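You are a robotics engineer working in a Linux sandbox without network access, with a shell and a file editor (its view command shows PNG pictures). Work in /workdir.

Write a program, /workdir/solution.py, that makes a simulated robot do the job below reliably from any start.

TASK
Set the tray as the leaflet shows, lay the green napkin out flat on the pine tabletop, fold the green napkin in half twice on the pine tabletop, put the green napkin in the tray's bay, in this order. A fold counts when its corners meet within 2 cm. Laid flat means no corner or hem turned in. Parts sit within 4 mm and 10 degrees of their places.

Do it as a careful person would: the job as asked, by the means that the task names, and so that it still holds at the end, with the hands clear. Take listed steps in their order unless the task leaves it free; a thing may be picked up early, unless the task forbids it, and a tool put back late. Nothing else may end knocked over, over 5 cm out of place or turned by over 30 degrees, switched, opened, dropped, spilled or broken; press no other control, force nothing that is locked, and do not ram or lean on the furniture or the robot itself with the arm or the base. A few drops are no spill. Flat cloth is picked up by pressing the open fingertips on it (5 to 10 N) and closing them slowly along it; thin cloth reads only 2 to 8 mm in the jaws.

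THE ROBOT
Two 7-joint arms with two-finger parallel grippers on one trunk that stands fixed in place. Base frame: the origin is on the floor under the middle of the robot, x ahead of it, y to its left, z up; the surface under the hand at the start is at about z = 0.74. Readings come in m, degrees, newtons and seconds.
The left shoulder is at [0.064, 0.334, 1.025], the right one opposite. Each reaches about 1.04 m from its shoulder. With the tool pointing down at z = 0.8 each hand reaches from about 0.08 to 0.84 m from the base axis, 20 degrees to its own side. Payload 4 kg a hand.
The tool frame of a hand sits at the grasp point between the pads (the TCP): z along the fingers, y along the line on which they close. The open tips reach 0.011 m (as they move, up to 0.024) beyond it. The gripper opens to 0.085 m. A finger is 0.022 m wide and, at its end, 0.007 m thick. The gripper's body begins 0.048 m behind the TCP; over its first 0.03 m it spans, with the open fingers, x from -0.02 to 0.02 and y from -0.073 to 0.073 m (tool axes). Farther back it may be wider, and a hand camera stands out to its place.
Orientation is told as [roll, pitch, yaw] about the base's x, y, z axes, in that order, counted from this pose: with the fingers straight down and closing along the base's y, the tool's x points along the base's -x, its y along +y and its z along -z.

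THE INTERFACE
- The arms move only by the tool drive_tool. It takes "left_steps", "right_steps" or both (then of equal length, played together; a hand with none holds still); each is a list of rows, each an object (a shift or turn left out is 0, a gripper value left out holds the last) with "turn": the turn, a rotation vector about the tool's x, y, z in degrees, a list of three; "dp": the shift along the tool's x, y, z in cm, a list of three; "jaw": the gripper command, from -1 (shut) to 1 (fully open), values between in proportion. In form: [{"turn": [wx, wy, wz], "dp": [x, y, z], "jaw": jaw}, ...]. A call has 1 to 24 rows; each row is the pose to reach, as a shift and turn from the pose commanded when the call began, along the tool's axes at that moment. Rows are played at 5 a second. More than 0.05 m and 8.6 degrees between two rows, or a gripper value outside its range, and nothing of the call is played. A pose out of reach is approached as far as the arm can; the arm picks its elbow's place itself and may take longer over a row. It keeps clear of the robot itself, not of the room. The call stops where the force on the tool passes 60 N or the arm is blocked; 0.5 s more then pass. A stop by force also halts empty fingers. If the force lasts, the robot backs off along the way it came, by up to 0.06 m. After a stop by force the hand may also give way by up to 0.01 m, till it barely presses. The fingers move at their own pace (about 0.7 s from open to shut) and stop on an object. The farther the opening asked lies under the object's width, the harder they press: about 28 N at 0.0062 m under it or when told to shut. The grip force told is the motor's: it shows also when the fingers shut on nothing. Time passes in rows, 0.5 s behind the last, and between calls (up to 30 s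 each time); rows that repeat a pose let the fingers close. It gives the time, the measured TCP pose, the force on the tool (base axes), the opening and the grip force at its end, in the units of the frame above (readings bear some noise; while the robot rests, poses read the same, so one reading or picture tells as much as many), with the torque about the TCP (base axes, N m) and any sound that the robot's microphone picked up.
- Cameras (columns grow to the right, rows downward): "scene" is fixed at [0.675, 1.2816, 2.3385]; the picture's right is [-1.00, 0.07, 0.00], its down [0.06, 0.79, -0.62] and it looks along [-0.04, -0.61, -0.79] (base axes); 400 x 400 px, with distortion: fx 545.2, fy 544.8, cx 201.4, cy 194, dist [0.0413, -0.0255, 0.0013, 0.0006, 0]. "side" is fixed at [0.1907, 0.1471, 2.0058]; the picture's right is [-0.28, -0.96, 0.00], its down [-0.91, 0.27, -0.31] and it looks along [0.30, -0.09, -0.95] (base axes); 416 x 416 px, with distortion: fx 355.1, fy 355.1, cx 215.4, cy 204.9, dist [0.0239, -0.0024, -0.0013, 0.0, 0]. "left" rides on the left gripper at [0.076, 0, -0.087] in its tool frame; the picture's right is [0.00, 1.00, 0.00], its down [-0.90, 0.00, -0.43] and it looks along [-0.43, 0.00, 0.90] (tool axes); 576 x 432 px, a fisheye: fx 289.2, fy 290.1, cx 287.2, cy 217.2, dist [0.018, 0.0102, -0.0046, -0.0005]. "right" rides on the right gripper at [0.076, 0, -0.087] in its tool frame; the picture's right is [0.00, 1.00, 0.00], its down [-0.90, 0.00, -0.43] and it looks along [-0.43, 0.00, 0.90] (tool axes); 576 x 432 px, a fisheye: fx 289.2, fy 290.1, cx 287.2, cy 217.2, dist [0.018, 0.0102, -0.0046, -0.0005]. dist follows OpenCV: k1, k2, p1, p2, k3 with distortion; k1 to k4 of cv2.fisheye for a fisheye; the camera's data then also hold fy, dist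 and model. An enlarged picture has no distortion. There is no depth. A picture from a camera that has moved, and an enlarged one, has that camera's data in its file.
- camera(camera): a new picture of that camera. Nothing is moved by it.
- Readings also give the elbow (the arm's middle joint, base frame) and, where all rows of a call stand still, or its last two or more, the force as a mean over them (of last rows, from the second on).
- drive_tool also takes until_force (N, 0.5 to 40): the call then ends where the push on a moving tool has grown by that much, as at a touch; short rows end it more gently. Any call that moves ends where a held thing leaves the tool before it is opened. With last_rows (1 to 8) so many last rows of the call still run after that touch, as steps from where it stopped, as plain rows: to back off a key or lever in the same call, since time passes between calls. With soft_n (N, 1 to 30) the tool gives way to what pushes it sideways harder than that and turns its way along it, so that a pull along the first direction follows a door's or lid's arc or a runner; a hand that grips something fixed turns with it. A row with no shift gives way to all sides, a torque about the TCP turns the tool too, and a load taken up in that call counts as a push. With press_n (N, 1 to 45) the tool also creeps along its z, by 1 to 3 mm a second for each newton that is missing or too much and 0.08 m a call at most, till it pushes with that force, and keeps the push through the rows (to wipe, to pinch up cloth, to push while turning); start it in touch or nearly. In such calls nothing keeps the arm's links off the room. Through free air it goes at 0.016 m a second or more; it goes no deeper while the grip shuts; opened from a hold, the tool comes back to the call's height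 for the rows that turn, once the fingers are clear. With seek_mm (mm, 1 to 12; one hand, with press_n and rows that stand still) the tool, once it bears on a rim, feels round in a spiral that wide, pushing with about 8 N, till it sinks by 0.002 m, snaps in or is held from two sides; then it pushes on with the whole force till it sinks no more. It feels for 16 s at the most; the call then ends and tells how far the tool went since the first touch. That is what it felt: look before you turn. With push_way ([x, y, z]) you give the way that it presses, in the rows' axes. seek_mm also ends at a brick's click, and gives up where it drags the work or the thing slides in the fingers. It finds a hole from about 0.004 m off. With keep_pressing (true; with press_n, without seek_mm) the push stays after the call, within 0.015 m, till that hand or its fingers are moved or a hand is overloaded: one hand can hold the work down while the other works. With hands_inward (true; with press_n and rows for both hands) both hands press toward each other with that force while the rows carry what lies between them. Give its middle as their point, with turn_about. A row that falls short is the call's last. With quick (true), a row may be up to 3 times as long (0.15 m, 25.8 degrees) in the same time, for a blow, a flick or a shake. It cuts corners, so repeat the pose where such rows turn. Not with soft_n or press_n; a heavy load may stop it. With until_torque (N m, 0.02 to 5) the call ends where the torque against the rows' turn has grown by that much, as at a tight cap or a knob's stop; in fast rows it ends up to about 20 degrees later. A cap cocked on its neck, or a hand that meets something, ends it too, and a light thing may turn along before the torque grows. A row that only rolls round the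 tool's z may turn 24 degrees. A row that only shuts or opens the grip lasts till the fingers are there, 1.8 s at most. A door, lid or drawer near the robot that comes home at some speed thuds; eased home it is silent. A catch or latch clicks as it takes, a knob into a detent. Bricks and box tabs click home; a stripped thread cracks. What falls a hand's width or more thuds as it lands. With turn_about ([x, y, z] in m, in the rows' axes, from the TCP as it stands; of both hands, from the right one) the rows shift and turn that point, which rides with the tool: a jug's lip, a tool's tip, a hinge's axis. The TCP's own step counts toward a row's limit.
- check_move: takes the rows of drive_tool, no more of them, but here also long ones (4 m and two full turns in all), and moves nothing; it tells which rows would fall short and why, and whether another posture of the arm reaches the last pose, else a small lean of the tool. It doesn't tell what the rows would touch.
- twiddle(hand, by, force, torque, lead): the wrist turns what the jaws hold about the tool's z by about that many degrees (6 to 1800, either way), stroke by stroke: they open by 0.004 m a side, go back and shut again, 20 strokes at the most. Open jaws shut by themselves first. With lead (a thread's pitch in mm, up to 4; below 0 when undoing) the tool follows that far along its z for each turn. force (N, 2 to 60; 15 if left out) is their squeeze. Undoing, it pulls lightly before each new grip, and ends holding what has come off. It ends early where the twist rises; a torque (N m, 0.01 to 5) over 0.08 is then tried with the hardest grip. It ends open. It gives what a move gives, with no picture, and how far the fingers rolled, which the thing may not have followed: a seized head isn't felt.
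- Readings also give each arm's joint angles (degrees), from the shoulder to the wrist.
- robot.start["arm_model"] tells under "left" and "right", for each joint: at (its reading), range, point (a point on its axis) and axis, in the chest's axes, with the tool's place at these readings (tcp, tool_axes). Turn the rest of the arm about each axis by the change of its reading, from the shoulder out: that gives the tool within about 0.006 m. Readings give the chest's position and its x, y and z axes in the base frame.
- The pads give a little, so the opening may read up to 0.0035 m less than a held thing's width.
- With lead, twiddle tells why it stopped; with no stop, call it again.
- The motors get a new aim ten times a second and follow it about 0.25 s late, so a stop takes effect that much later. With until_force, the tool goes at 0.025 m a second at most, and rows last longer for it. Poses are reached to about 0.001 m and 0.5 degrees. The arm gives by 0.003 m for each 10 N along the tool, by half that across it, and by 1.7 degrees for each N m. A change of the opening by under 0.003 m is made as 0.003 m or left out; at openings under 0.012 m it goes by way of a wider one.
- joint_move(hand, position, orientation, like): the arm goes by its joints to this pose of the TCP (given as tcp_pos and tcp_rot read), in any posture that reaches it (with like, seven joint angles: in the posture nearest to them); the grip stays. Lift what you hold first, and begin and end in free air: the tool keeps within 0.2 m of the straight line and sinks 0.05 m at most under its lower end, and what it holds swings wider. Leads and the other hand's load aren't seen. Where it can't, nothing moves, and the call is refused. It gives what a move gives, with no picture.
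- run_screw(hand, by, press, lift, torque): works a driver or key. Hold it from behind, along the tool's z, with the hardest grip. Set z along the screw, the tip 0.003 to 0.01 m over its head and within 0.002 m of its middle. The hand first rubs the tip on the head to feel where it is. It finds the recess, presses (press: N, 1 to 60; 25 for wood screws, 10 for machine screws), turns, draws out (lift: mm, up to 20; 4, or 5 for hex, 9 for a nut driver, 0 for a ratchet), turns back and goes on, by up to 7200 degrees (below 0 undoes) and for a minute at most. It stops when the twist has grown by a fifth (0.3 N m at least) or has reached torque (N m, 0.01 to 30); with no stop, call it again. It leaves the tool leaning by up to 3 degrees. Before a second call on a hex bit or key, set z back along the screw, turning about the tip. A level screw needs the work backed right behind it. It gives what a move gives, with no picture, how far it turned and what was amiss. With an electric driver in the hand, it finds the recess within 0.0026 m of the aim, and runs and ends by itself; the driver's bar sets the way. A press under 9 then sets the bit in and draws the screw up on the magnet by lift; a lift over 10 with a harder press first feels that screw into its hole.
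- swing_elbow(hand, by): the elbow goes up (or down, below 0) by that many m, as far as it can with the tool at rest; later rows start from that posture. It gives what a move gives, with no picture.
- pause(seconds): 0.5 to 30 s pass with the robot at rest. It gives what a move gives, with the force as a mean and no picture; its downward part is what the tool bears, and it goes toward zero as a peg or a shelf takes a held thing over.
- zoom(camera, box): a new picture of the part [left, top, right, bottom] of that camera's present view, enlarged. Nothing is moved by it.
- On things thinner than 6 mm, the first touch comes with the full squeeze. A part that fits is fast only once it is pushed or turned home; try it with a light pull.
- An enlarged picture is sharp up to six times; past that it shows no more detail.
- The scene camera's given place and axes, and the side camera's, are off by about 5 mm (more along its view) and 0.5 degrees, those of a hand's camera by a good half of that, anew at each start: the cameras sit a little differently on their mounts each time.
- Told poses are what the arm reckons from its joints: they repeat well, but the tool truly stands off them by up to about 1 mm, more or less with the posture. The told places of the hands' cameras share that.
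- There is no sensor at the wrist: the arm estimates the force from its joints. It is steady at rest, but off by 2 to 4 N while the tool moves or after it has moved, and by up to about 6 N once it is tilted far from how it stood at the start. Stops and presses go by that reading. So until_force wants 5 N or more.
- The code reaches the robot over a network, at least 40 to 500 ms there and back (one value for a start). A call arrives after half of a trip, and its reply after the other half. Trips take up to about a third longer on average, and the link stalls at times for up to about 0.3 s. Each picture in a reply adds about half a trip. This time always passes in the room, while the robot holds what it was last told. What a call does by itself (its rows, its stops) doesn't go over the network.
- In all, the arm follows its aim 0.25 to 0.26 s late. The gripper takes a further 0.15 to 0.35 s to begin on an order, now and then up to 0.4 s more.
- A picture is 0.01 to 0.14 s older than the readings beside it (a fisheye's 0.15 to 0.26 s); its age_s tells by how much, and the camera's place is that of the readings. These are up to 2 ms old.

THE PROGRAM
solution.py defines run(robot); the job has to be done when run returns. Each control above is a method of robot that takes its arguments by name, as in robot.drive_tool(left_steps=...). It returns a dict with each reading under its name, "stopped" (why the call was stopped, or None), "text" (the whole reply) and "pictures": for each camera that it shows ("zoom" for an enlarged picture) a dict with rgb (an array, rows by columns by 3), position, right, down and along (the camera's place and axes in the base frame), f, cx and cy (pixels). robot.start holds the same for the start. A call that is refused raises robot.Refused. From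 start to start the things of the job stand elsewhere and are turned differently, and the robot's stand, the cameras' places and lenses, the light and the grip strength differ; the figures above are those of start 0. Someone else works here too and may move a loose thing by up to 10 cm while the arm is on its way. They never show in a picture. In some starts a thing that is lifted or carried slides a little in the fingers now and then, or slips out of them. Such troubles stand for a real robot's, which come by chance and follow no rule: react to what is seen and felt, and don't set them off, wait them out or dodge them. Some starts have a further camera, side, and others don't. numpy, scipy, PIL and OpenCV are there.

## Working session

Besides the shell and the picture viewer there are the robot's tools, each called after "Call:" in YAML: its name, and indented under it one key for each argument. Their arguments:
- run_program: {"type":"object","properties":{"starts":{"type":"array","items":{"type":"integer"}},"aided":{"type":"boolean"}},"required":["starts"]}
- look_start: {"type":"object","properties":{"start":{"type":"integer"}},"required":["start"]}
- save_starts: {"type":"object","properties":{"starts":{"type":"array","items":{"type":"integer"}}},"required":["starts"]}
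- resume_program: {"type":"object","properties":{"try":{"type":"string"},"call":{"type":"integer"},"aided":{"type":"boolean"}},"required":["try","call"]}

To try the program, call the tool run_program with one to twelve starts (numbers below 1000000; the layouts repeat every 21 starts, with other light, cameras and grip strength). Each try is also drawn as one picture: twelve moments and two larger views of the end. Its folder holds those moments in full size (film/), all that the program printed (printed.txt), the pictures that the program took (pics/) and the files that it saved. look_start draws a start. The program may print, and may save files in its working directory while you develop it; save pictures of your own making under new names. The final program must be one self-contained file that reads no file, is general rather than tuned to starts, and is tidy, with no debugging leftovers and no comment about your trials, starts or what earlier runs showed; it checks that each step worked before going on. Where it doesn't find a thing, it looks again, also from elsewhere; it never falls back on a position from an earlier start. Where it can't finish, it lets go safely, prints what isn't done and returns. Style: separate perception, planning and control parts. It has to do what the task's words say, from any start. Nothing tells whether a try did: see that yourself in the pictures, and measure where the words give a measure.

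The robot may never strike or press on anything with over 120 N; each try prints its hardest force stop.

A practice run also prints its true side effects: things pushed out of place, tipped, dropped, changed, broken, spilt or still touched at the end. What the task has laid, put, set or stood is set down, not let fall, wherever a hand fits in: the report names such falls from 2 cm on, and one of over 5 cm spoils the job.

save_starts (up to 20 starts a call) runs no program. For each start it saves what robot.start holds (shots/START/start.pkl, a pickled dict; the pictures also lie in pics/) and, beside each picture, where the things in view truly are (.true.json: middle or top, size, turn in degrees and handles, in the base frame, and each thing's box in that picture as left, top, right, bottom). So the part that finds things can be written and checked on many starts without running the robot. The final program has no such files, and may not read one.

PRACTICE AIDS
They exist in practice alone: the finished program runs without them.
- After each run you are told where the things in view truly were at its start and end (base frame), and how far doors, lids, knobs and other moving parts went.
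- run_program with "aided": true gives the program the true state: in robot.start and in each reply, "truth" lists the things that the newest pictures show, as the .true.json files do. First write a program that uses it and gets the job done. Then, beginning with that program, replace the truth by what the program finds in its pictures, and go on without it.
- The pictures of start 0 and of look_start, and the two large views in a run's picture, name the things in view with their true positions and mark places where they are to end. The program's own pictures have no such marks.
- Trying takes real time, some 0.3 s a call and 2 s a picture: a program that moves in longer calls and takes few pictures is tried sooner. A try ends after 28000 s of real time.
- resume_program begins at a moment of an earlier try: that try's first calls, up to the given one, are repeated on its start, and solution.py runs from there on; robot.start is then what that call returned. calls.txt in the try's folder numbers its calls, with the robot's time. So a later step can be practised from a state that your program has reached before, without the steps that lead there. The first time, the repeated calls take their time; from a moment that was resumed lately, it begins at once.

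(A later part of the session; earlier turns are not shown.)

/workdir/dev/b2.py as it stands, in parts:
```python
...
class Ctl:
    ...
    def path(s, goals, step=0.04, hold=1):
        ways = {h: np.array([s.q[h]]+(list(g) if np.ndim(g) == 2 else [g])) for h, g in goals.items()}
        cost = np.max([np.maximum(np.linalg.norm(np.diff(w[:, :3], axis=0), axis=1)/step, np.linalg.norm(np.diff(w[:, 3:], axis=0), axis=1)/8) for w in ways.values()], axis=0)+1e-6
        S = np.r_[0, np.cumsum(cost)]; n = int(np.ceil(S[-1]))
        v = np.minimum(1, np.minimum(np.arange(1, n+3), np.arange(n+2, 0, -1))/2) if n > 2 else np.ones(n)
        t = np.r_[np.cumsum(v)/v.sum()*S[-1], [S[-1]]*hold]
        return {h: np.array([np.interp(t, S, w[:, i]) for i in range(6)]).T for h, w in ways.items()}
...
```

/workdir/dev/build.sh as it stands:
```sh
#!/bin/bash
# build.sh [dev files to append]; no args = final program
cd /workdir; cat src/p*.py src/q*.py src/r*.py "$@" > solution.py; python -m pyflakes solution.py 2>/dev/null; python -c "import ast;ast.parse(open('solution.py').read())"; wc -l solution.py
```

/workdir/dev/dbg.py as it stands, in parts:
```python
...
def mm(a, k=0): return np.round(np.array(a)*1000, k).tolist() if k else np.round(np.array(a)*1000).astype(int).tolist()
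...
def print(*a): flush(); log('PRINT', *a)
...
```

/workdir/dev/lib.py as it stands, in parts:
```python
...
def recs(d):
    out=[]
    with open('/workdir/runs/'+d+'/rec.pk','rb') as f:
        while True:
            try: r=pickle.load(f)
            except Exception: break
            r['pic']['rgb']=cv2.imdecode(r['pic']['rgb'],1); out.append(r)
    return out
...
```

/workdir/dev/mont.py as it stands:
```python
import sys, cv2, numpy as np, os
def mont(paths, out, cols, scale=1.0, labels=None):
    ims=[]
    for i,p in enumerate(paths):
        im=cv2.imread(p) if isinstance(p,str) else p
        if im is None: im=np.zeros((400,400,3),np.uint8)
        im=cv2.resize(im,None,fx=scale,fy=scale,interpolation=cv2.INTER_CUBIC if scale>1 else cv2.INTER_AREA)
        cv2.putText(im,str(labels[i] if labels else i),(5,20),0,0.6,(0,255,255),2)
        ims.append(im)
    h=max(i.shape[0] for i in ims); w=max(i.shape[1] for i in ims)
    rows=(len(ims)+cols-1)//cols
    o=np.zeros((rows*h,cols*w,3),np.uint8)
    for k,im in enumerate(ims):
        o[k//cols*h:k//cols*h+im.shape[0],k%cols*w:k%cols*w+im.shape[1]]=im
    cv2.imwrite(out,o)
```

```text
    def log(*a): print(*a, file=LOG, flush=True)
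                 ~~~~~^^^^^^^^^^^^^^^^^^^^^^^^^^
TypeError: print() got an unexpected keyword argument 'file'

During handling of the above exception, another exception occurred:

Traceback (most recent call last):
  File "solution.py", line 1250, in run
    except Exception: flush(); log(traceback.format_exc()[-600:])
                      ~~~~~^^
  File "solution.py", line 1226, in flush
    def flush(): log(*LINE); LINE.clear()
                 ~~~^^^^^^^
  File "solution.py", line 1183, in log
    def log(*a): print(*a, file=LOG, flush=True)
                 ~~~~~^^^^^^^^^^^^^^^^^^^^^^^^^^
TypeError: print() got an unexpected keyword argument 'file'

start 213: the program crashed; ended at 45 s after 18 calls; force stops 0; side effects: none; picture: runs/028_start213/film.png
truly, at the start (base frame, m): copper cup middle [0.64, -0.374, 0.76], turned 73.0 degrees; copper cup middle [0.725, -0.388, 0.76], turned -166.0 degrees; salt shaker middle [0.552, -0.313, 0.769], turned 109.0 degrees; pepper shaker middle [0.511, -0.373, 0.769], turned -161.0 degrees; mini white pumpkin middle [0.642, -0.237, 0.76], turned 88.0 degrees; mini orange pumpkin middle [0.547, -0.222, 0.761], turned -93.0 degrees; thanks card middle [0.737, -0.262, 0.776], turned -110.0 degrees; votive candle middle [0.476, -0.278, 0.774], turned -119.0 degrees; votive candle middle [0.967, -0.247, 0.774], turned -9.0 degrees; green napkin middle [0.589, 0.268, 0.74], its own corners [[0.392, 0.416, 0.713], [0.443, 0.069, 0.741], [0.789, 0.125, 0.741], [0.726, 0.473, 0.741]], 100% lying open; pine tabletop top [0.74, 0.1, 0.74], turned -90.0 degrees; tray's bay top [0.584, -0.07, 0.748], turned -90.0 degrees; card block middle [0.737, -0.262, 0.748], turned -110.0 degrees; guest tray middle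 [0.645, -0.07, 0.753], turned -90.0 degrees
truly, at the end (base frame, m): copper cup middle [0.64, -0.374, 0.76], turned 73.0 degrees; copper cup middle [0.725, -0.388, 0.76], turned -166.0 degrees; salt shaker middle [0.552, -0.313, 0.769], turned 109.0 degrees; pepper shaker middle [0.511, -0.373, 0.769], turned -161.0 degrees; mini white pumpkin middle [0.642, -0.237, 0.76], turned 88.0 degrees; mini orange pumpkin middle [0.547, -0.222, 0.761], turned -93.0 degrees; thanks card middle [0.737, -0.262, 0.776], turned -110.0 degrees; votive candle middle [0.476, -0.278, 0.774], turned -119.0 degrees; votive candle middle [0.967, -0.247, 0.774], turned -9.0 degrees; green napkin middle [0.589, 0.268, 0.74], its own corners [[0.392, 0.416, 0.713], [0.443, 0.069, 0.741], [0.789, 0.125, 0.741], [0.726, 0.473, 0.741]], 100% lying open; pine tabletop top [0.74, 0.1, 0.74], turned -90.0 degrees; tray's bay top [0.584, -0.07, 0.748], turned -90.0 degrees; guest tray middle [0.645, -0.07, 0.753], turned -90.0 degrees; card block middle [0.737, -0.262, 0.748], turned -110.0 degrees; tray leaflet middle [0.943, 0.053, 0.873], turned -89.0 degrees
Traceback (most recent call last):
  File "solution.py", line 1249, in run
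    try: _run(SPY)
         ~~~~^^^^^
  File "solution.py", line 1173, in run
    step()
    ~~~~^^
  File "solution.py", line 1212, in g
    r = f(self, *a, **k)
  File "solution.py", line 939, in get_bearings
    self.park('left')
    ~~~~~~~~~^^^^^^^^
  File "solution.py", line 914, in park
    self.travel(hand, REST[hand], FULL_GAP)
    ~~~~~~~~~~~^^^^^^^^^^^^^^^^^^^^^^^^^^^^
  File "solution.py", line 902, in travel
    self.arms.raise_elbow(hand)
    ~~~~~~~~~~~~~~~~~~~~~^^^^^^
  File "solution.py", line 859, in raise_elbow
    self.reading = self.call('swing_elbow', hand=hand, by=0.2)
                   ~~~~~~~~~^^^^^^^^^^^^^^^^^^^^^^^^^^^^^^^^^^
  File "solution.py", line 779, in call
    return getattr(self.robot, control)(**arguments)
           ~~~~~~~~~~~~~~~~~~~~~~~~~~~~^^^^^^^^^^^^^
  File "solution.py", line 1201, in call
    if name == 'swing_elbow': log('  elbow', s.n, np.round(r[kw['hand']+'_joint angles']))
                              ~~~^^^^^^^^^^^^^^^^^^^^^^^^^^^^^^^^^^^^^^^^^^^^^^^^^^^^^^^^^
  File "solution.py", line 1183, in log
    def log(*a): print(*a, file=LOG, flush=True)
                 ~~~~~^^^^^^^^^^^^^^^^^^^^^^^^^^
TypeError: print() got an unexpected keyword argument 'file'

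During handling of the above exception, another exception occurred:

Traceback (most recent call last):
  File "solution.py", line 1250, in run
    except Exception: flush(); log(traceback.format_exc()[-600:])
                      ~~~~~^^
  File "solution.py", line 1226, in flush
    def flush(): log(*LINE); LINE.clear()
                 ~~~^^^^^^^
  File "solution.py", line 1183, in log
    def log(*a): print(*a, file=LOG, flush=True)
                 ~~~~~^^^^^^^^^^^^^^^^^^^^^^^^^^
TypeError: print() got an unexpected keyword argument 'file'

start 214: the program crashed; ended at 33 s after 13 calls; force stops 0; side effects: none; picture: runs/028_start214/film.png
truly, at the start (base frame, m): copper cup middle [0.613, -0.301, 0.76], turned -59.0 degrees; copper cup middle [0.857, -0.32, 0.76], turned -33.0 degrees; salt shaker middle [0.444, -0.464, 0.769], turned 171.0 degrees; pepper shaker middle [0.366, -0.33, 0.769], turned 50.0 degrees; mini white pumpkin middle [0.547, -0.476, 0.76], turned -44.0 degrees; mini orange pumpkin middle [0.486, -0.309, 0.761], turned -113.0 degrees; thanks card middle [0.756, -0.336, 0.776], turned -69.0 degrees; votive candle middle [0.707, -0.45, 0.774], turned -124.0 degrees; votive candle middle [0.622, -0.435, 0.774], turned -94.0 degrees; green napkin middle [0.51, 0.252, 0.74], its own corners [[0.333, 0.439, 0.741], [0.328, 0.085, 0.741], [0.678, 0.073, 0.741], [0.684, 0.426, 0.741]], 100% lying open; pine tabletop top [0.64, 0.05, 0.74], turned -90.0 degrees; tray's bay top [0.484, -0.12, 0.748], turned -90.0 degrees; card block middle [0.756, -0.336, 0.748], turned -69.0 degrees; guest tray middle [0.545, -0.12, 0.753], turned -90.0 degrees
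truly, at the end (base frame, m): copper cup middle [0.613, -0.301, 0.76], turned -59.0 degrees; copper cup middle [0.857, -0.32, 0.76], turned -33.0 degrees; salt shaker middle [0.444, -0.464, 0.769], turned 171.0 degrees; pepper shaker middle [0.366, -0.33, 0.769], turned 50.0 degrees; mini white pumpkin middle [0.547, -0.476, 0.76], turned -44.0 degrees; mini orange pumpkin middle [0.486, -0.309, 0.761], turned -113.0 degrees; thanks card middle [0.756, -0.336, 0.776], turned -69.0 degrees; votive candle middle [0.707, -0.45, 0.774], turned -124.0 degrees; votive candle middle [0.622, -0.435, 0.774], turned -94.0 degrees; green napkin middle [0.51, 0.252, 0.74], its own corners [[0.333, 0.439, 0.741], [0.328, 0.085, 0.741], [0.678, 0.073, 0.741], [0.684, 0.426, 0.741]], 100% lying open; pine tabletop top [0.64, 0.05, 0.74], turned -90.0 degrees; tray's bay top [0.484, -0.12, 0.748], turned -90.0 degrees; guest tray middle [0.545, -0.12, 0.753], turned -90.0 degrees; tray leaflet middle [0.841, 0.002, 0.873], turned -91.0 degrees; card block middle [0.756, -0.336, 0.748], turned -69.0 degrees
Traceback (most recent call last):
  File "solution.py", line 1249, in run
    try: _run(SPY)
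         ~~~~^^^^^
  File "solution.py", line 1173, in run
    step()
    ~~~~^^
  File "solution.py", line 1212, in g
    r = f(self, *a, **k)
  File "solution.py", line 935, in get_bearings
    self.park('right')
    ~~~~~~~~~^^^^^^^^^
  File "solution.py", line 914, in park
    self.travel(hand, REST[hand], FULL_GAP)
    ~~~~~~~~~~~^^^^^^^^^^^^^^^^^^^^^^^^^^^^
  File "solution.py", line 902, in travel
    self.arms.raise_elbow(hand)
    ~~~~~~~~~~~~~~~~~~~~~^^^^^^
  File "solution.py", line 859, in raise_elbow
    self.reading = self.call('swing_elbow', hand=hand, by=0.2)
                   ~~~~~~~~~^^^^^^^^^^^^^^^^^^^^^^^^^^^^^^^^^^
  File "solution.py", line 779, in call
    return getattr(self.robot, control)(**arguments)
           ~~~~~~~~~~~~~~~~~~~~~~~~~~~~^^^^^^^^^^^^^
  File "solution.py", line 1201, in call
    if name == 'swing_elbow': log('  elbow', s.n, np.round(r[kw['hand']+'_joint angles']))
                              ~~~^^^^^^^^^^^^^^^^^^^^^^^^^^^^^^^^^^^^^^^^^^^^^^^^^^^^^^^^^
  File "solution.py", line 1183, in log
    def log(*a): print(*a, file=LOG, flush=True)
                 ~~~~~^^^^^^^^^^^^^^^^^^^^^^^^^^
TypeError: print() got an unexpected keyword argument 'file'

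During handling of the above exception, another exception occurred:

Traceback (most recent call last):
  File "solution.py", line 1250, in run
    except Exception: flush(); log(traceback.format_exc()[-600:])
                      ~~~~~^^
  File "solution.py", line 1226, in flush
    def flush(): log(*LINE); LINE.clear()
                 ~~~^^^^^^^
  File "solution.py", line 1183, in log
    def log(*a): print(*a, file=LOG, flush=True)
                 ~~~~~^^^^^^^^^^^^^^^^^^^^^^^^^^
TypeError: print() got an unexpected keyword argument 'file'

start 215: the program crashed; ended at 42 s after 18 calls; force stops 0; side effects: none; picture: runs/028_start215/film.png
truly, at the start (base frame, m): copper cup middle [0.712, -0.355, 0.76], turned -81.0 degrees; copper cup middle [0.793, -0.422, 0.76], turned 95.0 degrees; salt shaker middle [0.677, -0.426, 0.769], turned -126.0 degrees; pepper shaker middle [0.543, -0.457, 0.769], turned -40.0 degrees; mini white pumpkin middle [0.515, -0.229, 0.76], turned 24.0 degrees; mini orange pumpkin middle [0.641, -0.226, 0.761], turned -86.0 degrees; thanks card middle [0.873, -0.305, 0.776], turned -56.0 degrees; votive candle middle [0.582, -0.39, 0.774], turned -141.0 degrees; votive candle middle [0.726, -0.225, 0.774], turned -30.0 degrees; green napkin middle [0.58, 0.285, 0.739], its own corners [[0.398, 0.392, 0.675], [0.472, 0.062, 0.741], [0.802, 0.182, 0.741], [0.676, 0.512, 0.741]], 100% lying open; pine tabletop top [0.74, 0.1, 0.74], turned -90.0 degrees; tray's bay top [0.584, -0.07, 0.748], turned -90.0 degrees; guest tray middle [0.645, -0.07, 0.753], turned -90.0 degrees
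truly, at the end (base frame, m): copper cup middle [0.712, -0.355, 0.76], turned -81.0 degrees; copper cup middle [0.793, -0.422, 0.76], turned 95.0 degrees; salt shaker middle [0.677, -0.426, 0.769], turned -126.0 degrees; pepper shaker middle [0.543, -0.457, 0.769], turned -40.0 degrees; mini white pumpkin middle [0.515, -0.229, 0.76], turned 24.0 degrees; mini orange pumpkin middle [0.641, -0.226, 0.761], turned -86.0 degrees; thanks card middle [0.873, -0.305, 0.776], turned -56.0 degrees; votive candle middle [0.582, -0.39, 0.774], turned -141.0 degrees; votive candle middle [0.726, -0.225, 0.774], turned -30.0 degrees; green napkin middle [0.58, 0.285, 0.739], its own corners [[0.398, 0.392, 0.675], [0.472, 0.062, 0.741], [0.802, 0.182, 0.741], [0.676, 0.512, 0.741]], 100% lying open; pine tabletop top [0.74, 0.1, 0.74], turned -90.0 degrees; tray's bay top [0.584, -0.07, 0.748], turned -90.0 degrees; guest tray middle [0.645, -0.07, 0.753], turned -90.0 degrees; tray leaflet middle [0.949, 0.05, 0.873], turned -90.0 degrees; card block middle [0.873, -0.305, 0.748], turned -56.0 degrees
Traceback (most recent call last):
  File "solution.py", line 1249, in run
    try: _run(SPY)
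         ~~~~^^^^^
  File "solution.py", line 1173, in run
    step()
    ~~~~^^
  File "solution.py", line 1212, in g
    r = f(self, *a, **k)
  File "solution.py", line 939, in get_bearings
    self.park('left')
    ~~~~~~~~~^^^^^^^^
  File "solution.py", line 914, in park
    self.travel(hand, REST[hand], FULL_GAP)
    ~~~~~~~~~~~^^^^^^^^^^^^^^^^^^^^^^^^^^^^
  File "solution.py", line 902, in travel
    self.arms.raise_elbow(hand)
    ~~~~~~~~~~~~~~~~~~~~~^^^^^^
  File "solution.py", line 859, in raise_elbow
    self.reading = self.call('swing_elbow', hand=hand, by=0.2)
                   ~~~~~~~~~^^^^^^^^^^^^^^^^^^^^^^^^^^^^^^^^^^
  File "solution.py", line 779, in call
    return getattr(self.robot, control)(**arguments)
           ~~~~~~~~~~~~~~~~~~~~~~~~~~~~^^^^^^^^^^^^^
  File "solution.py", line 1201, in call
    if name == 'swing_elbow': log('  elbow', s.n, np.round(r[kw['hand']+'_joint angles']))
                              ~~~^^^^^^^^^^^^^^^^^^^^^^^^^^^^^^^^^^^^^^^^^^^^^^^^^^^^^^^^^
  File "solution.py", line 1183, in log
    def log(*a): print(*a, file=LOG, flush=True)
                 ~~~~~^^^^^^^^^^^^^^^^^^^^^^^^^^
TypeError: print() got an unexpected keyword argument 'file'

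During handling of the above exception, another exception occurred:

Traceback (most recent call last):
  File "solution.py", line 1250, in run
    except Exception: flush(); log(traceback.format_exc()[-600:])
                      ~~~~~^^
  File "solution.py", line 1226, in flush
    def flush(): log(*LINE); LINE.clear()
                 ~~~^^^^^^^
  File "solution.py", line 1183, in log
    def log(*a): print(*a, file=LOG, flush=True)
                 ~~~~~^^^^^^^^^^^^^^^^^^^^^^^^^^
TypeError: print() got an unexpected keyword argument 'file'

start 216: the program crashed; ended at 41 s after 16 calls; force stops 0; side effects: none; picture: runs/028_start216/film.png
truly, at the start (base frame, m): copper cup middle [0.66, -0.411, 0.76], turned -131.0 degrees; copper cup middle [0.553, -0.497, 0.76], turned 47.0 degrees; salt shaker middle [0.793, -0.544, 0.769], turned 108.0 degrees; pepper shaker middle [0.464, -0.417, 0.769], turned -148.0 degrees; mini white pumpkin middle [0.59, -0.368, 0.76], turned -173.0 degrees; mini orange pumpkin middle [0.424, -0.343, 0.761], turned -82.0 degrees; thanks card middle [0.772, -0.424, 0.776], turned -93.0 degrees; votive candle middle [0.665, -0.321, 0.774], turned 179.0 degrees; votive candle middle [0.652, -0.487, 0.774], turned 19.0 degrees; green napkin middle [0.556, 0.203, 0.74], its own corners [[0.462, 0.442, 0.741], [0.347, 0.117, 0.703], [0.645, -0.026, 0.741], [0.782, 0.299, 0.741]], 100% lying open; pine tabletop top [0.69, 0.0, 0.74], turned -90.0 degrees; tray's bay top [0.534, -0.17, 0.748], turned -90.0 degrees; guest tray middle [0.595, -0.17, 0.753], turned -90.0 degrees; card block middle [0.772, -0.424, 0.748], turned -93.0 degrees
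truly, at the end (base frame, m): copper cup middle [0.66, -0.411, 0.76], turned -131.0 degrees; copper cup middle [0.553, -0.497, 0.76], turned 47.0 degrees; salt shaker middle [0.793, -0.544, 0.769], turned 108.0 degrees; pepper shaker middle [0.464, -0.417, 0.769], turned -148.0 degrees; mini white pumpkin middle [0.59, -0.368, 0.76], turned -173.0 degrees; mini orange pumpkin middle [0.424, -0.343, 0.761], turned -82.0 degrees; thanks card middle [0.772, -0.424, 0.776], turned -93.0 degrees; votive candle middle [0.665, -0.321, 0.774], turned 179.0 degrees; votive candle middle [0.652, -0.487, 0.774], turned 19.0 degrees; green napkin middle [0.556, 0.203, 0.74], its own corners [[0.462, 0.442, 0.741], [0.347, 0.117, 0.703], [0.645, -0.026, 0.741], [0.782, 0.299, 0.741]], 100% lying open; pine tabletop top [0.69, 0.0, 0.74], turned -90.0 degrees; tray's bay top [0.534, -0.17, 0.748], turned -90.0 degrees; guest tray middle [0.595, -0.17, 0.753], turned -90.0 degrees
Traceback (most recent call last):
  File "solution.py", line 1249, in run
    try: _run(SPY)
         ~~~~^^^^^
  File "solution.py", line 1173, in run
    step()
    ~~~~^^
  File "solution.py", line 1212, in g
    r = f(self, *a, **k)
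  File "solution.py", line 937, in get_bearings
    pictures = [self.arms.look('left'), self._tray_picture('left', 0.18, -20)]
                                        ~~~~~~~~~~~~~~~~~~^^^^^^^^^^^^^^^^^^^
  File "solution.py", line 984, in _tray_picture
    self.view(hand, points, height, heading)
    ~~~~~~~~~^^^^^^^^^^^^^^^^^^^^^^^^^^^^^^^
  File "solution.py", line 910, in view
    return self.travel(hand, q, FULL_GAP)
           ~~~~~~~~~~~^^^^^^^^^^^^^^^^^^^
  File "solution.py", line 902, in travel
    self.arms.raise_elbow(hand)
    ~~~~~~~~~~~~~~~~~~~~~^^^^^^
  File "solution.py", line 859, in raise_elbow
    self.reading = self.call('swing_elbow', hand=hand, by=0.2)
                   ~~~~~~~~~^^^^^^^^^^^^^^^^^^^^^^^^^^^^^^^^^^
  File "solution.py", line 779, in call
    return getattr(self.robot, control)(**arguments)
           ~~~~~~~~~~~~~~~~~~~~~~~~~~~~^^^^^^^^^^^^^
  File "solution.py", line 1201, in call
    if name == 'swing_elbow': log('  elbow', s.n, np.round(r[kw['hand']+'_joint angles']))
                              ~~~^^^^^^^^^^^^^^^^^^^^^^^^^^^^^^^^^^^^^^^^^^^^^^^^^^^^^^^^^
  File "solution.py", line 1183, in log
    def log(*a): print(*a, file=LOG, flush=True)
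                 ~~~~~^^^^^^^^^^^^^^^^^^^^^^^^^^
TypeError: print() got an unexpected keyword argument 'file'

During handling of the above exception, another exception occurred:

Traceback (most recent call last):
  File "solution.py", line 1250, in run
    except Exception: flush(); log(traceback.format_exc()[-600:])
                      ~~~~~^^
  File "solution.py", line 1226, in flush
    def flush(): log(*LINE); LINE.clear()
                 ~~~^^^^^^^
  File "solution.py", line 1183, in log
    def log(*a): print(*a, file=LOG, flush=True)
                 ~~~~~^^^^^^^^^^^^^^^^^^^^^^^^^^
TypeError: print() got an unexpected keyword argument 'file'

start 217: the program crashed; ended at 49 s after 18 calls; force stops 0; side effects: none; picture: runs/028_start217/film.png
truly, at the start (base frame, m): copper cup middle [0.383, -0.336, 0.76], turned -115.0 degrees; copper cup middle [0.587, -0.254, 0.76], turned 168.0 degrees; salt shaker middle [0.515, -0.292, 0.769], turned 90.0 degrees; pepper shaker middle [0.453, -0.352, 0.769], turned -86.0 degrees; mini white pumpkin middle [0.367, -0.241, 0.76], turned 33.0 degrees; mini orange pumpkin middle [0.459, -0.267, 0.761], turned -92.0 degrees; thanks card middle [0.703, -0.28, 0.776], turned -91.0 degrees; votive candle middle [0.804, -0.21, 0.774], turned 124.0 degrees; votive candle middle [0.613, -0.352, 0.774], turned 24.0 degrees; green napkin middle [0.524, 0.246, 0.74], its own corners [[0.307, 0.384, 0.741], [0.387, 0.04, 0.748], [0.73, 0.112, 0.741], [0.651, 0.456, 0.741]], 100% lying open; pine tabletop top [0.64, 0.1, 0.74], turned -90.0 degrees; tray's bay top [0.484, -0.07, 0.748], turned -90.0 degrees; guest tray middle [0.545, -0.07, 0.753], turned -90.0 degrees; tray leaflet middle [0.849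, 0.05, 0.873], turned -90.0 degrees; card block middle [0.703, -0.28, 0.748], turned -91.0 degrees
truly, at the end (base frame, m): copper cup middle [0.383, -0.336, 0.76], turned -115.0 degrees; copper cup middle [0.587, -0.254, 0.76], turned 168.0 degrees; salt shaker middle [0.515, -0.292, 0.769], turned 90.0 degrees; pepper shaker middle [0.453, -0.352, 0.769], turned -86.0 degrees; mini white pumpkin middle [0.367, -0.241, 0.76], turned 33.0 degrees; mini orange pumpkin middle [0.459, -0.267, 0.761], turned -92.0 degrees; thanks card middle [0.703, -0.28, 0.776], turned -91.0 degrees; votive candle middle [0.804, -0.21, 0.774], turned 124.0 degrees; votive candle middle [0.613, -0.352, 0.774], turned 24.0 degrees; green napkin middle [0.524, 0.246, 0.74], its own corners [[0.307, 0.384, 0.741], [0.387, 0.04, 0.748], [0.73, 0.112, 0.741], [0.651, 0.456, 0.741]], 100% lying open; pine tabletop top [0.64, 0.1, 0.74], turned -90.0 degrees; tray's bay top [0.484, -0.07, 0.748], turned -90.0 degrees; guest tray middle [0.545, -0.07, 0.753], turned -90.0 degrees; card block middle [0.703, -0.28, 0.748], turned -91.0 degrees; tray leaflet middle [0.849, 0.05, 0.873], turned -90.0 degrees
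Traceback (most recent call last):
  File "solution.py", line 1249, in run
    try: _run(SPY)
         ~~~~^^^^^
  File "solution.py", line 1173, in run
    step()
    ~~~~^^
  File "solution.py", line 1212, in g
    r = f(self, *a, **k)
  File "solution.py", line 939, in get_bearings
    self.park('left')
    ~~~~~~~~~^^^^^^^^
  File "solution.py", line 914, in park
    self.travel(hand, REST[hand], FULL_GAP)
    ~~~~~~~~~~~^^^^^^^^^^^^^^^^^^^^^^^^^^^^
  File "solution.py", line 902, in travel
    self.arms.raise_elbow(hand)
    ~~~~~~~~~~~~~~~~~~~~~^^^^^^
  File "solution.py", line 859, in raise_elbow
    self.reading = self.call('swing_elbow', hand=hand, by=0.2)
                   ~~~~~~~~~^^^^^^^^^^^^^^^^^^^^^^^^^^^^^^^^^^
  File "solution.py", line 779, in call
    return getattr(self.robot, control)(**arguments)
           ~~~~~~~~~~~~~~~~~~~~~~~~~~~~^^^^^^^^^^^^^
  File "solution.py", line 1201, in call
    if name == 'swing_elbow': log('  elbow', s.n, np.round(r[kw['hand']+'_joint angles']))
                              ~~~^^^^^^^^^^^^^^^^^^^^^^^^^^^^^^^^^^^^^^^^^^^^^^^^^^^^^^^^^
  File "solution.py", line 1183, in log
    def log(*a): print(*a, file=LOG, flush=True)
                 ~~~~~^^^^^^^^^^^^^^^^^^^^^^^^^^
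TypeError: print() got an unexpected keyword argument 'file'

During handling of the above exception, another exception occurred:

Traceback (most recent call last):
  File "solution.py", line 1250, in run
    except Exception: flush(); log(traceback.format_exc()[-600:])
                      ~~~~~^^
  File "solution.py", line 1226, in flush
    def flush(): log(*LINE); LINE.clear()
                 ~~~^^^^^^^
  File "solution.py", line 1183, in log
    def log(*a): print(*a, file=LOG, flush=True)
                 ~~~~~^^^^^^^^^^^^^^^^^^^^^^^^^^
TypeError: print() got an unexpected keyword argument 'file'

start 218: the program crashed; ended at 49 s after 18 calls; force stops 0; side effects: none; picture: runs/028_start218/film.png
truly, at the start (base frame, m): copper cup middle [0.456, -0.463, 0.76], turned 3.0 degrees; copper cup middle [0.443, -0.585, 0.76], turned 118.0 degrees; salt shaker middle [0.392, -0.513, 0.769], turned -170.0 degrees; pepper shaker middle [0.395, -0.378, 0.769], turned 76.0 degrees; mini white pumpkin middle [0.674, -0.585, 0.76], turned -112.0 degrees; mini orange pumpkin middle [0.477, -0.396, 0.761], turned -92.0 degrees; thanks card middle [0.758, -0.47, 0.776], turned -112.0 degrees; votive candle middle [0.84, -0.532, 0.774], turned 131.0 degrees; votive candle middle [0.58, -0.418, 0.774], turned -136.0 degrees; green napkin middle [0.551, 0.112, 0.74], its own corners [[0.465, 0.354, 0.741], [0.347, 0.034, 0.695], [0.631, -0.104, 0.763], [0.778, 0.198, 0.741]], 100% lying open; pine tabletop top [0.69, -0.05, 0.74], turned -90.0 degrees; tray's bay top [0.534, -0.22, 0.748], turned -90.0 degrees; guest tray middle [0.595, -0.22, 0.753], turned -90.0 degrees; card block middle [0.758, -0.47, 0.748], turned -112.0 degrees
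truly, at the end (base frame, m): copper cup middle [0.456, -0.463, 0.76], turned 3.0 degrees; copper cup middle [0.443, -0.585, 0.76], turned 118.0 degrees; salt shaker middle [0.392, -0.513, 0.769], turned -170.0 degrees; pepper shaker middle [0.395, -0.378, 0.769], turned 76.0 degrees; mini white pumpkin middle [0.674, -0.585, 0.76], turned -112.0 degrees; mini orange pumpkin middle [0.477, -0.396, 0.761], turned -92.0 degrees; thanks card middle [0.758, -0.47, 0.776], turned -112.0 degrees; votive candle middle [0.84, -0.532, 0.774], turned 131.0 degrees; votive candle middle [0.58, -0.418, 0.774], turned -136.0 degrees; green napkin middle [0.551, 0.112, 0.74], its own corners [[0.465, 0.354, 0.741], [0.347, 0.034, 0.695], [0.631, -0.104, 0.763], [0.778, 0.198, 0.741]], 100% lying open; pine tabletop top [0.69, -0.05, 0.74], turned -90.0 degrees; tray's bay top [0.534, -0.22, 0.748], turned -90.0 degrees; guest tray middle [0.595, -0.22, 0.753], turned -90.0 degrees
Traceback (most recent call last):
  File "solution.py", line 1214, in g
    try: after(self, r, b, *a)
         ~~~~~^^^^^^^^^^^^^^^^
  File "solution.py", line 1228, in <lambda>
    hook(Bench, 'get_bearings', lambda s, r, b: log('start', startno(), 'tray', mm([s.tray.x, s.tray.y]), round(s.tray.yaw, 1), 'leaf', mm(s.tray.local([s.leaflet.x, s.leaflet.y])), 'edges', mm([s.near_edge-s.tray.x, s.right_edge-s.tray.y]), *[mm(c.mount) for c in s.arms.camera.values()]), tag='cal')
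                                                ~~~^^^^^^^^^^^^^^^^^^^^^^^^^^^^^^^^^^^^^^^^^^^^^^^^^^^^^^^^^^^^^^^^^^^^^^^^^^^^^^^^^^^^^^^^^^^^^^^^^^^^^^^^^^^^^^^^^^^^^^^^^^^^^^^^^^^^^^^^^^^^^^^^^^^^^^^^^^^^^^^^^^^^^^^^^^^^^^^^^^^^^^^^^^^^^^^^^^^^^^^^^^^^^^^^^^^^^^^^^^^^^^^^^^^^^^^^^^^^^^
  File "solution.py", line 1183, in log
    def log(*a): print(*a, file=LOG, flush=True)
                 ~~~~~^^^^^^^^^^^^^^^^^^^^^^^^^^
TypeError: print() got an unexpected keyword argument 'file'

During handling of the above exception, another exception occurred:

Traceback (most recent call last):
  File "solution.py", line 1249, in run
    try: _run(SPY)
         ~~~~^^^^^
  File "solution.py", line 1173, in run
    step()
    ~~~~^^
  File "solution.py", line 1215, in g
    except Exception: log('hook', name, traceback.format_exc()[-200:])
                      ~~~^^^^^^^^^^^^^^^^^^^^^^^^^^^^^^^^^^^^^^^^^^^^^
  File "solution.py", line 1183, in log
    def log(*a): print(*a, file=LOG, flush=True)
                 ~~~~~^^^^^^^^^^^^^^^^^^^^^^^^^^
TypeError: print() got an unexpected keyword argument 'file'

During handling of the above exception, another exception occurred:

Traceback (most recent call last):
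  File "solution.py", line 1250, in run
    except Exception: flush(); log(traceback.format_exc()[-600:])
                      ~~~~~^^
  File "solution.py", line 1226, in flush
    def flush(): log(*LINE); LINE.clear()
                 ~~~^^^^^^^
  File "solution.py", line 1183, in log
    def log(*a): print(*a, file=LOG, flush=True)
                 ~~~~~^^^^^^^^^^^^^^^^^^^^^^^^^^
TypeError: print() got an unexpected keyword argument 'file'

start 219: the program crashed; ended at 35 s after 13 calls; force stops 0; side effects: none; picture: runs/028_start219/film.png
truly, at the start (base frame, m): copper cup middle [0.536, -0.496, 0.76], turned -11.0 degrees; copper cup middle [0.706, -0.47, 0.76], turned -20.0 degrees; salt shaker middle [0.561, -0.399, 0.769], turned -147.0 degrees; pepper shaker middle [0.397, -0.317, 0.769], turned 172.0 degrees; mini white pumpkin middle [0.475, -0.363, 0.76], turned 77.0 degrees; mini orange pumpkin middle [0.459, -0.294, 0.761], turned -85.0 degrees; thanks card middle [0.72, -0.319, 0.776], turned -116.0 degrees; votive candle middle [0.447, -0.439, 0.774], turned -134.0 degrees; votive candle middle [0.53, -0.296, 0.774], turned 135.0 degrees; green napkin middle [0.527, 0.244, 0.74], its own corners [[0.425, 0.48, 0.741], [0.301, 0.151, 0.734], [0.623, 0.018, 0.741], [0.75, 0.348, 0.741]], 100% lying open; pine tabletop top [0.64, 0.05, 0.74], turned -90.0 degrees; tray's bay top [0.484, -0.12, 0.748], turned -90.0 degrees; card block middle [0.72, -0.319, 0.748], turned -116.0 degrees; guest tray middle [0.545, -0.12, 0.753], turned -90.0 degrees; tray leaflet middle [0.841, 0.002, 0.873], turned -90.0 degrees
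truly, at the end (base frame, m): copper cup middle [0.536, -0.496, 0.76], turned -11.0 degrees; copper cup middle [0.706, -0.47, 0.76], turned -20.0 degrees; salt shaker middle [0.561, -0.399, 0.769], turned -147.0 degrees; pepper shaker middle [0.397, -0.317, 0.769], turned 172.0 degrees; mini white pumpkin middle [0.475, -0.363, 0.76], turned 77.0 degrees; mini orange pumpkin middle [0.459, -0.294, 0.761], turned -85.0 degrees; thanks card middle [0.72, -0.319, 0.776], turned -116.0 degrees; votive candle middle [0.447, -0.439, 0.774], turned -134.0 degrees; votive candle middle [0.53, -0.296, 0.774], turned 135.0 degrees; green napkin middle [0.527, 0.244, 0.74], its own corners [[0.425, 0.48, 0.741], [0.301, 0.151, 0.734], [0.623, 0.018, 0.741], [0.75, 0.348, 0.741]], 100% lying open; pine tabletop top [0.64, 0.05, 0.74], turned -90.0 degrees; tray's bay top [0.484, -0.12, 0.748], turned -90.0 degrees; guest tray middle [0.545, -0.12, 0.753], turned -90.0 degrees; tray leaflet middle [0.841, 0.002, 0.873], turned -90.0 degrees; card block middle [0.72, -0.319, 0.748], turned -116.0 degrees
Traceback (most recent call last):
  File "solution.py", line 1249, in run
    try: _run(SPY)
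         ~~~~^^^^^
  File "solution.py", line 1173, in run
    step()
    ~~~~^^
  File "solution.py", line 1212, in g
    r = f(self, *a, **k)
  File "solution.py", line 935, in get_bearings
    self.park('right')
    ~~~~~~~~~^^^^^^^^^
  File "solution.py", line 914, in park
    self.travel(hand, REST[hand], FULL_GAP)
    ~~~~~~~~~~~^^^^^^^^^^^^^^^^^^^^^^^^^^^^
  File "solution.py", line 902, in travel
    self.arms.raise_elbow(hand)
    ~~~~~~~~~~~~~~~~~~~~~^^^^^^
  File "solution.py", line 859, in raise_elbow
    self.reading = self.call('swing_elbow', hand=hand, by=0.2)
                   ~~~~~~~~~^^^^^^^^^^^^^^^^^^^^^^^^^^^^^^^^^^
  File "solution.py", line 779, in call
    return getattr(self.robot, control)(**arguments)
           ~~~~~~~~~~~~~~~~~~~~~~~~~~~~^^^^^^^^^^^^^
  File "solution.py", line 1201, in call
    if name == 'swing_elbow': log('  elbow', s.n, np.round(r[kw['hand']+'_joint angles']))
                              ~~~^^^^^^^^^^^^^^^^^^^^^^^^^^^^^^^^^^^^^^^^^^^^^^^^^^^^^^^^^
  File "solution.py", line 1183, in log
    def log(*a): print(*a, file=LOG, flush=True)
                 ~~~~~^^^^^^^^^^^^^^^^^^^^^^^^^^
TypeError: print() got an unexpected keyword argument 'file'

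During handling of the above exception, another exception occurred:

Traceback (most recent call last):
  File "solution.py", line 1250, in run
    except Exception: flush(); log(traceback.format_exc()[-600:])
                      ~~~~~^^
  File "solution.py", line 1226, in flush
    def flush(): log(*LINE); LINE.clear()
                 ~~~^^^^^^^
  File "solution.py", line 1183, in log
    def log(*a): print(*a, file=LOG, flush=True)
                 ~~~~~^^^^^^^^^^^^^^^^^^^^^^^^^^
TypeError: print() got an unexpected keyword argument 'file'

start 220: the program crashed; ended at 49 s after 18 calls; force stops 0; side effects: none; picture: runs/028_start220/film.png
truly, at the start (base frame, m): copper cup middle [0.397, -0.332, 0.76], turned 167.0 degrees; copper cup middle [0.792, -0.293, 0.76], turned 160.0 degrees; salt shaker middle [0.331, -0.376, 0.769], turned 50.0 degrees; pepper shaker middle [0.354, -0.221, 0.769], turned -115.0 degrees; mini white pumpkin middle [0.669, -0.36, 0.76], turned -26.0 degrees; mini orange pumpkin middle [0.487, -0.212, 0.761], turned -82.0 degrees; thanks card middle [0.692, -0.256, 0.776], turned -82.0 degrees; votive candle middle [0.567, -0.215, 0.774], turned -94.0 degrees; votive candle middle [0.424, -0.267, 0.774], turned -180.0 degrees; green napkin middle [0.455, 0.392, 0.74], its own corners [[0.33, 0.617, 0.741], [0.246, 0.276, 0.719], [0.573, 0.177, 0.741], [0.667, 0.518, 0.741]], 100% lying open; pine tabletop top [0.59, 0.15, 0.74], turned -90.0 degrees; tray's bay top [0.434, -0.02, 0.748], turned -90.0 degrees; card block middle [0.692, -0.256, 0.748], turned -82.0 degrees; guest tray middle [0.495, -0.02, 0.753], turned -90.0 degrees; tray leaflet middle [0.793, 0.101, 0.873], turned -91.0 degrees
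truly, at the end (base frame, m): copper cup middle [0.397, -0.332, 0.76], turned 167.0 degrees; copper cup middle [0.792, -0.293, 0.76], turned 160.0 degrees; salt shaker middle [0.331, -0.376, 0.769], turned 50.0 degrees; pepper shaker middle [0.354, -0.221, 0.769], turned -115.0 degrees; mini white pumpkin middle [0.669, -0.36, 0.76], turned -26.0 degrees; mini orange pumpkin middle [0.487, -0.212, 0.761], turned -82.0 degrees; thanks card middle [0.692, -0.256, 0.776], turned -82.0 degrees; votive candle middle [0.567, -0.215, 0.774], turned -94.0 degrees; votive candle middle [0.424, -0.267, 0.774], turned -180.0 degrees; green napkin middle [0.455, 0.392, 0.74], its own corners [[0.33, 0.617, 0.741], [0.246, 0.276, 0.719], [0.573, 0.177, 0.741], [0.667, 0.518, 0.741]], 100% lying open; pine tabletop top [0.59, 0.15, 0.74], turned -90.0 degrees; tray's bay top [0.434, -0.02, 0.748], turned -90.0 degrees; guest tray middle [0.495, -0.02, 0.753], turned -90.0 degrees; tray leaflet middle [0.793, 0.101, 0.873], turned -91.0 degrees; card block middle [0.692, -0.256, 0.748], turned -82.0 degrees
Traceback (most recent call last):
  File "solution.py", line 1249, in run
    try: _run(SPY)
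         ~~~~^^^^^
  File "solution.py", line 1173, in run
    step()
    ~~~~^^
  File "solution.py", line 1212, in g
    r = f(self, *a, **k)
  File "solution.py", line 939, in get_bearings
    self.park('left')
    ~~~~~~~~~^^^^^^^^
  File "solution.py", line 914, in park
    self.travel(hand, REST[hand], FULL_GAP)
    ~~~~~~~~~~~^^^^^^^^^^^^^^^^^^^^^^^^^^^^
  File "solution.py", line 902, in travel
    self.arms.raise_elbow(hand)
    ~~~~~~~~~~~~~~~~~~~~~^^^^^^
  File "solution.py", line 859, in raise_elbow
    self.reading = self.call('swing_elbow', hand=hand, by=0.2)
                   ~~~~~~~~~^^^^^^^^^^^^^^^^^^^^^^^^^^^^^^^^^^
  File "solution.py", line 779, in call
    return getattr(self.robot, control)(**arguments)
           ~~~~~~~~~~~~~~~~~~~~~~~~~~~~^^^^^^^^^^^^^
  File "solution.py", line 1201, in call
    if name == 'swing_elbow': log('  elbow', s.n, np.round(r[kw['hand']+'_joint angles']))
                              ~~~^^^^^^^^^^^^^^^^^^^^^^^^^^^^^^^^^^^^^^^^^^^^^^^^^^^^^^^^^
  File "solution.py", line 1183, in log
    def log(*a): print(*a, file=LOG, flush=True)
                 ~~~~~^^^^^^^^^^^^^^^^^^^^^^^^^^
TypeError: print() got an unexpected keyword argument 'file'

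During handling of the above exception, another exception occurred:

Traceback (most recent call last):
  File "solution.py", line 1250, in run
    except Exception: flush(); log(traceback.format_exc()[-600:])
                      ~~~~~^^
  File "solution.py", line 1226, in flush
    def flush(): log(*LINE); LINE.clear()
                 ~~~^^^^^^^
  File "solution.py", line 1183, in log
    def log(*a): print(*a, file=LOG, flush=True)
                 ~~~~~^^^^^^^^^^^^^^^^^^^^^^^^^^
TypeError: print() got an unexpected keyword argument 'file'

start 221: the program crashed; ended at 42 s after 16 calls; force stops 0; side effects: none; picture: runs/028_start221/film.png
truly, at the start (base frame, m): copper cup middle [0.535, -0.532, 0.76], turned -39.0 degrees; copper cup middle [0.641, -0.358, 0.76], turned -1.0 degrees; salt shaker middle [0.421, -0.343, 0.769], turned -52.0 degrees; pepper shaker middle [0.4, -0.451, 0.769], turned -128.0 degrees; mini white pumpkin middle [0.751, -0.452, 0.76], turned 46.0 degrees; mini orange pumpkin middle [0.506, -0.343, 0.761], turned -93.0 degrees; thanks card middle [0.841, -0.331, 0.776], turned -127.0 degrees; votive candle middle [0.58, -0.35, 0.774], turned -103.0 degrees; votive candle middle [0.644, -0.45, 0.774], turned 24.0 degrees; green napkin middle [0.579, 0.159, 0.74], its own corners [[0.397, 0.34, 0.741], [0.402, -0.013, 0.741], [0.752, -0.015, 0.741], [0.748, 0.338, 0.741]], 100% lying open; pine tabletop top [0.69, 0.0, 0.74], turned -90.0 degrees; tray's bay top [0.534, -0.17, 0.748], turned -90.0 degrees; guest tray middle [0.595, -0.17, 0.753], turned -90.0 degrees
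truly, at the end (base frame, m): copper cup middle [0.535, -0.532, 0.76], turned -39.0 degrees; copper cup middle [0.641, -0.358, 0.76], turned -1.0 degrees; salt shaker middle [0.421, -0.343, 0.769], turned -52.0 degrees; pepper shaker middle [0.4, -0.451, 0.769], turned -128.0 degrees; mini white pumpkin middle [0.751, -0.452, 0.76], turned 46.0 degrees; mini orange pumpkin middle [0.506, -0.343, 0.761], turned -93.0 degrees; thanks card middle [0.841, -0.331, 0.776], turned -127.0 degrees; votive candle middle [0.58, -0.35, 0.774], turned -103.0 degrees; votive candle middle [0.644, -0.45, 0.774], turned 24.0 degrees; green napkin middle [0.579, 0.159, 0.74], its own corners [[0.397, 0.34, 0.741], [0.402, -0.013, 0.741], [0.752, -0.015, 0.741], [0.748, 0.338, 0.741]], 100% lying open; pine tabletop top [0.69, 0.0, 0.74], turned -90.0 degrees; tray's bay top [0.534, -0.17, 0.748], turned -90.0 degrees; guest tray middle [0.595, -0.17, 0.753], turned -90.0 degrees
Traceback (most recent call last):
  File "solution.py", line 1249, in run
    try: _run(SPY)
         ~~~~^^^^^
  File "solution.py", line 1173, in run
    step()
    ~~~~^^
  File "solution.py", line 1212, in g
    r = f(self, *a, **k)
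  File "solution.py", line 937, in get_bearings
    pictures = [self.arms.look('left'), self._tray_picture('left', 0.18, -20)]
                                        ~~~~~~~~~~~~~~~~~~^^^^^^^^^^^^^^^^^^^
  File "solution.py", line 984, in _tray_picture
    self.view(hand, points, height, heading)
    ~~~~~~~~~^^^^^^^^^^^^^^^^^^^^^^^^^^^^^^^
  File "solution.py", line 910, in view
    return self.travel(hand, q, FULL_GAP)
           ~~~~~~~~~~~^^^^^^^^^^^^^^^^^^^
  File "solution.py", line 902, in travel
    self.arms.raise_elbow(hand)
    ~~~~~~~~~~~~~~~~~~~~~^^^^^^
  File "solution.py", line 859, in raise_elbow
    self.reading = self.call('swing_elbow', hand=hand, by=0.2)
                   ~~~~~~~~~^^^^^^^^^^^^^^^^^^^^^^^^^^^^^^^^^^
  File "solution.py", line 779, in call
    return getattr(self.robot, control)(**arguments)
           ~~~~~~~~~~~~~~~~~~~~~~~~~~~~^^^^^^^^^^^^^
  File "solution.py", line 1201, in call
    if name == 'swing_elbow': log('  elbow', s.n, np.round(r[kw['hand']+'_joint angles']))
                              ~~~^^^^^^^^^^^^^^^^^^^^^^^^^^^^^^^^^^^^^^^^^^^^^^^^^^^^^^^^^
  File "solution.py", line 1183, in log
    def log(*a): print(*a, file=LOG, flush=True)
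                 ~~~~~^^^^^^^^^^^^^^^^^^^^^^^^^^
TypeError: print() got an unexpected keyword argument 'file'

During handling of the above exception, another exception occurred:

Traceback (most recent call last):
  File "solution.py", line 1250, in run
    except Exception: flush(); log(traceback.format_exc()[-600:])
                      ~~~~~^^
  File "solution.py", line 1226, in flush
    def flush(): log(*LINE); LINE.clear()
                 ~~~^^^^^^^
  File "solution.py", line 1183, in log
    def log(*a): print(*a, file=LOG, flush=True)
                 ~~~~~^^^^^^^^^^^^^^^^^^^^^^^^^^
TypeError: print() got an unexpected keyword argument 'file'
```

```bash
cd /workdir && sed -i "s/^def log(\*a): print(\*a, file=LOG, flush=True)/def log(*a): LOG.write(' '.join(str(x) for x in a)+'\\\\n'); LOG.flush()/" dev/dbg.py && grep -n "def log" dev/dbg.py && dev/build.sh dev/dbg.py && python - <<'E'
import sys; sys.path.insert(0,'/workdir/dev')
from lib import *
for s in (210,212,214,218):
    for r in recs('028_start%d'%s):
        h=r['cam']; print(s,r['n'],h[0],mm(r['st'][h+'_tcp_pos']),np.round(r['st'][h+'_joint angles']).astype(int).tolist()) if r['n']>9 else 0
    print(mm(r['mount']['right'][0]))
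E
```

```text
6:def log(*a): LOG.write(' '.join(str(x) for x in a)+'\n'); LOG.flush()
1251 solution.py
210 10 r [603, -165, 856] [22, 39, 8, 89, -7, 43, -12]
210 12 r [660, -113, 946] [42, 46, 34, 64, -12, 66, -85]
210 15 l [316, 124, 1026] [2, -15, -46, 128, 15, 38, -59]
[1, 0, -5, -9, -2, -2]
212 10 r [698, -15, 858] [27, 58, 1, 48, 0, 65, -26]
212 12 r [751, 12, 943] [42, 64, 27, 27, 2, 76, -103]
212 15 l [382, 211, 1026] [-4, -14, -28, 131, 9, 30, -33]
212 17 l [717, -8, 838] [12, 62, -39, 59, 45, 52, -31]
[-3, 4, -6, 0, 1, -4]
214 10 r [601, -108, 858] [25, 41, 5, 84, -4, 45, -19]
214 12 r [666, -76, 938] [50, 52, 37, 57, -4, 69, -96]
[0, 0, 0, 0, 0, 0]
218 10 r [651, -214, 858] [16, 43, 10, 81, -9, 48, -5]
218 12 r [708, -163, 945] [35, 49, 35, 57, -14, 68, -79]
218 15 l [369, 77, 1026] [24, 0, -32, 120, 35, 41, -79]
218 17 l [580, -140, 834] [32, 48, -17, 94, 97, 12, -112]
[-1, 0, 0, -2, 4, -1]
```

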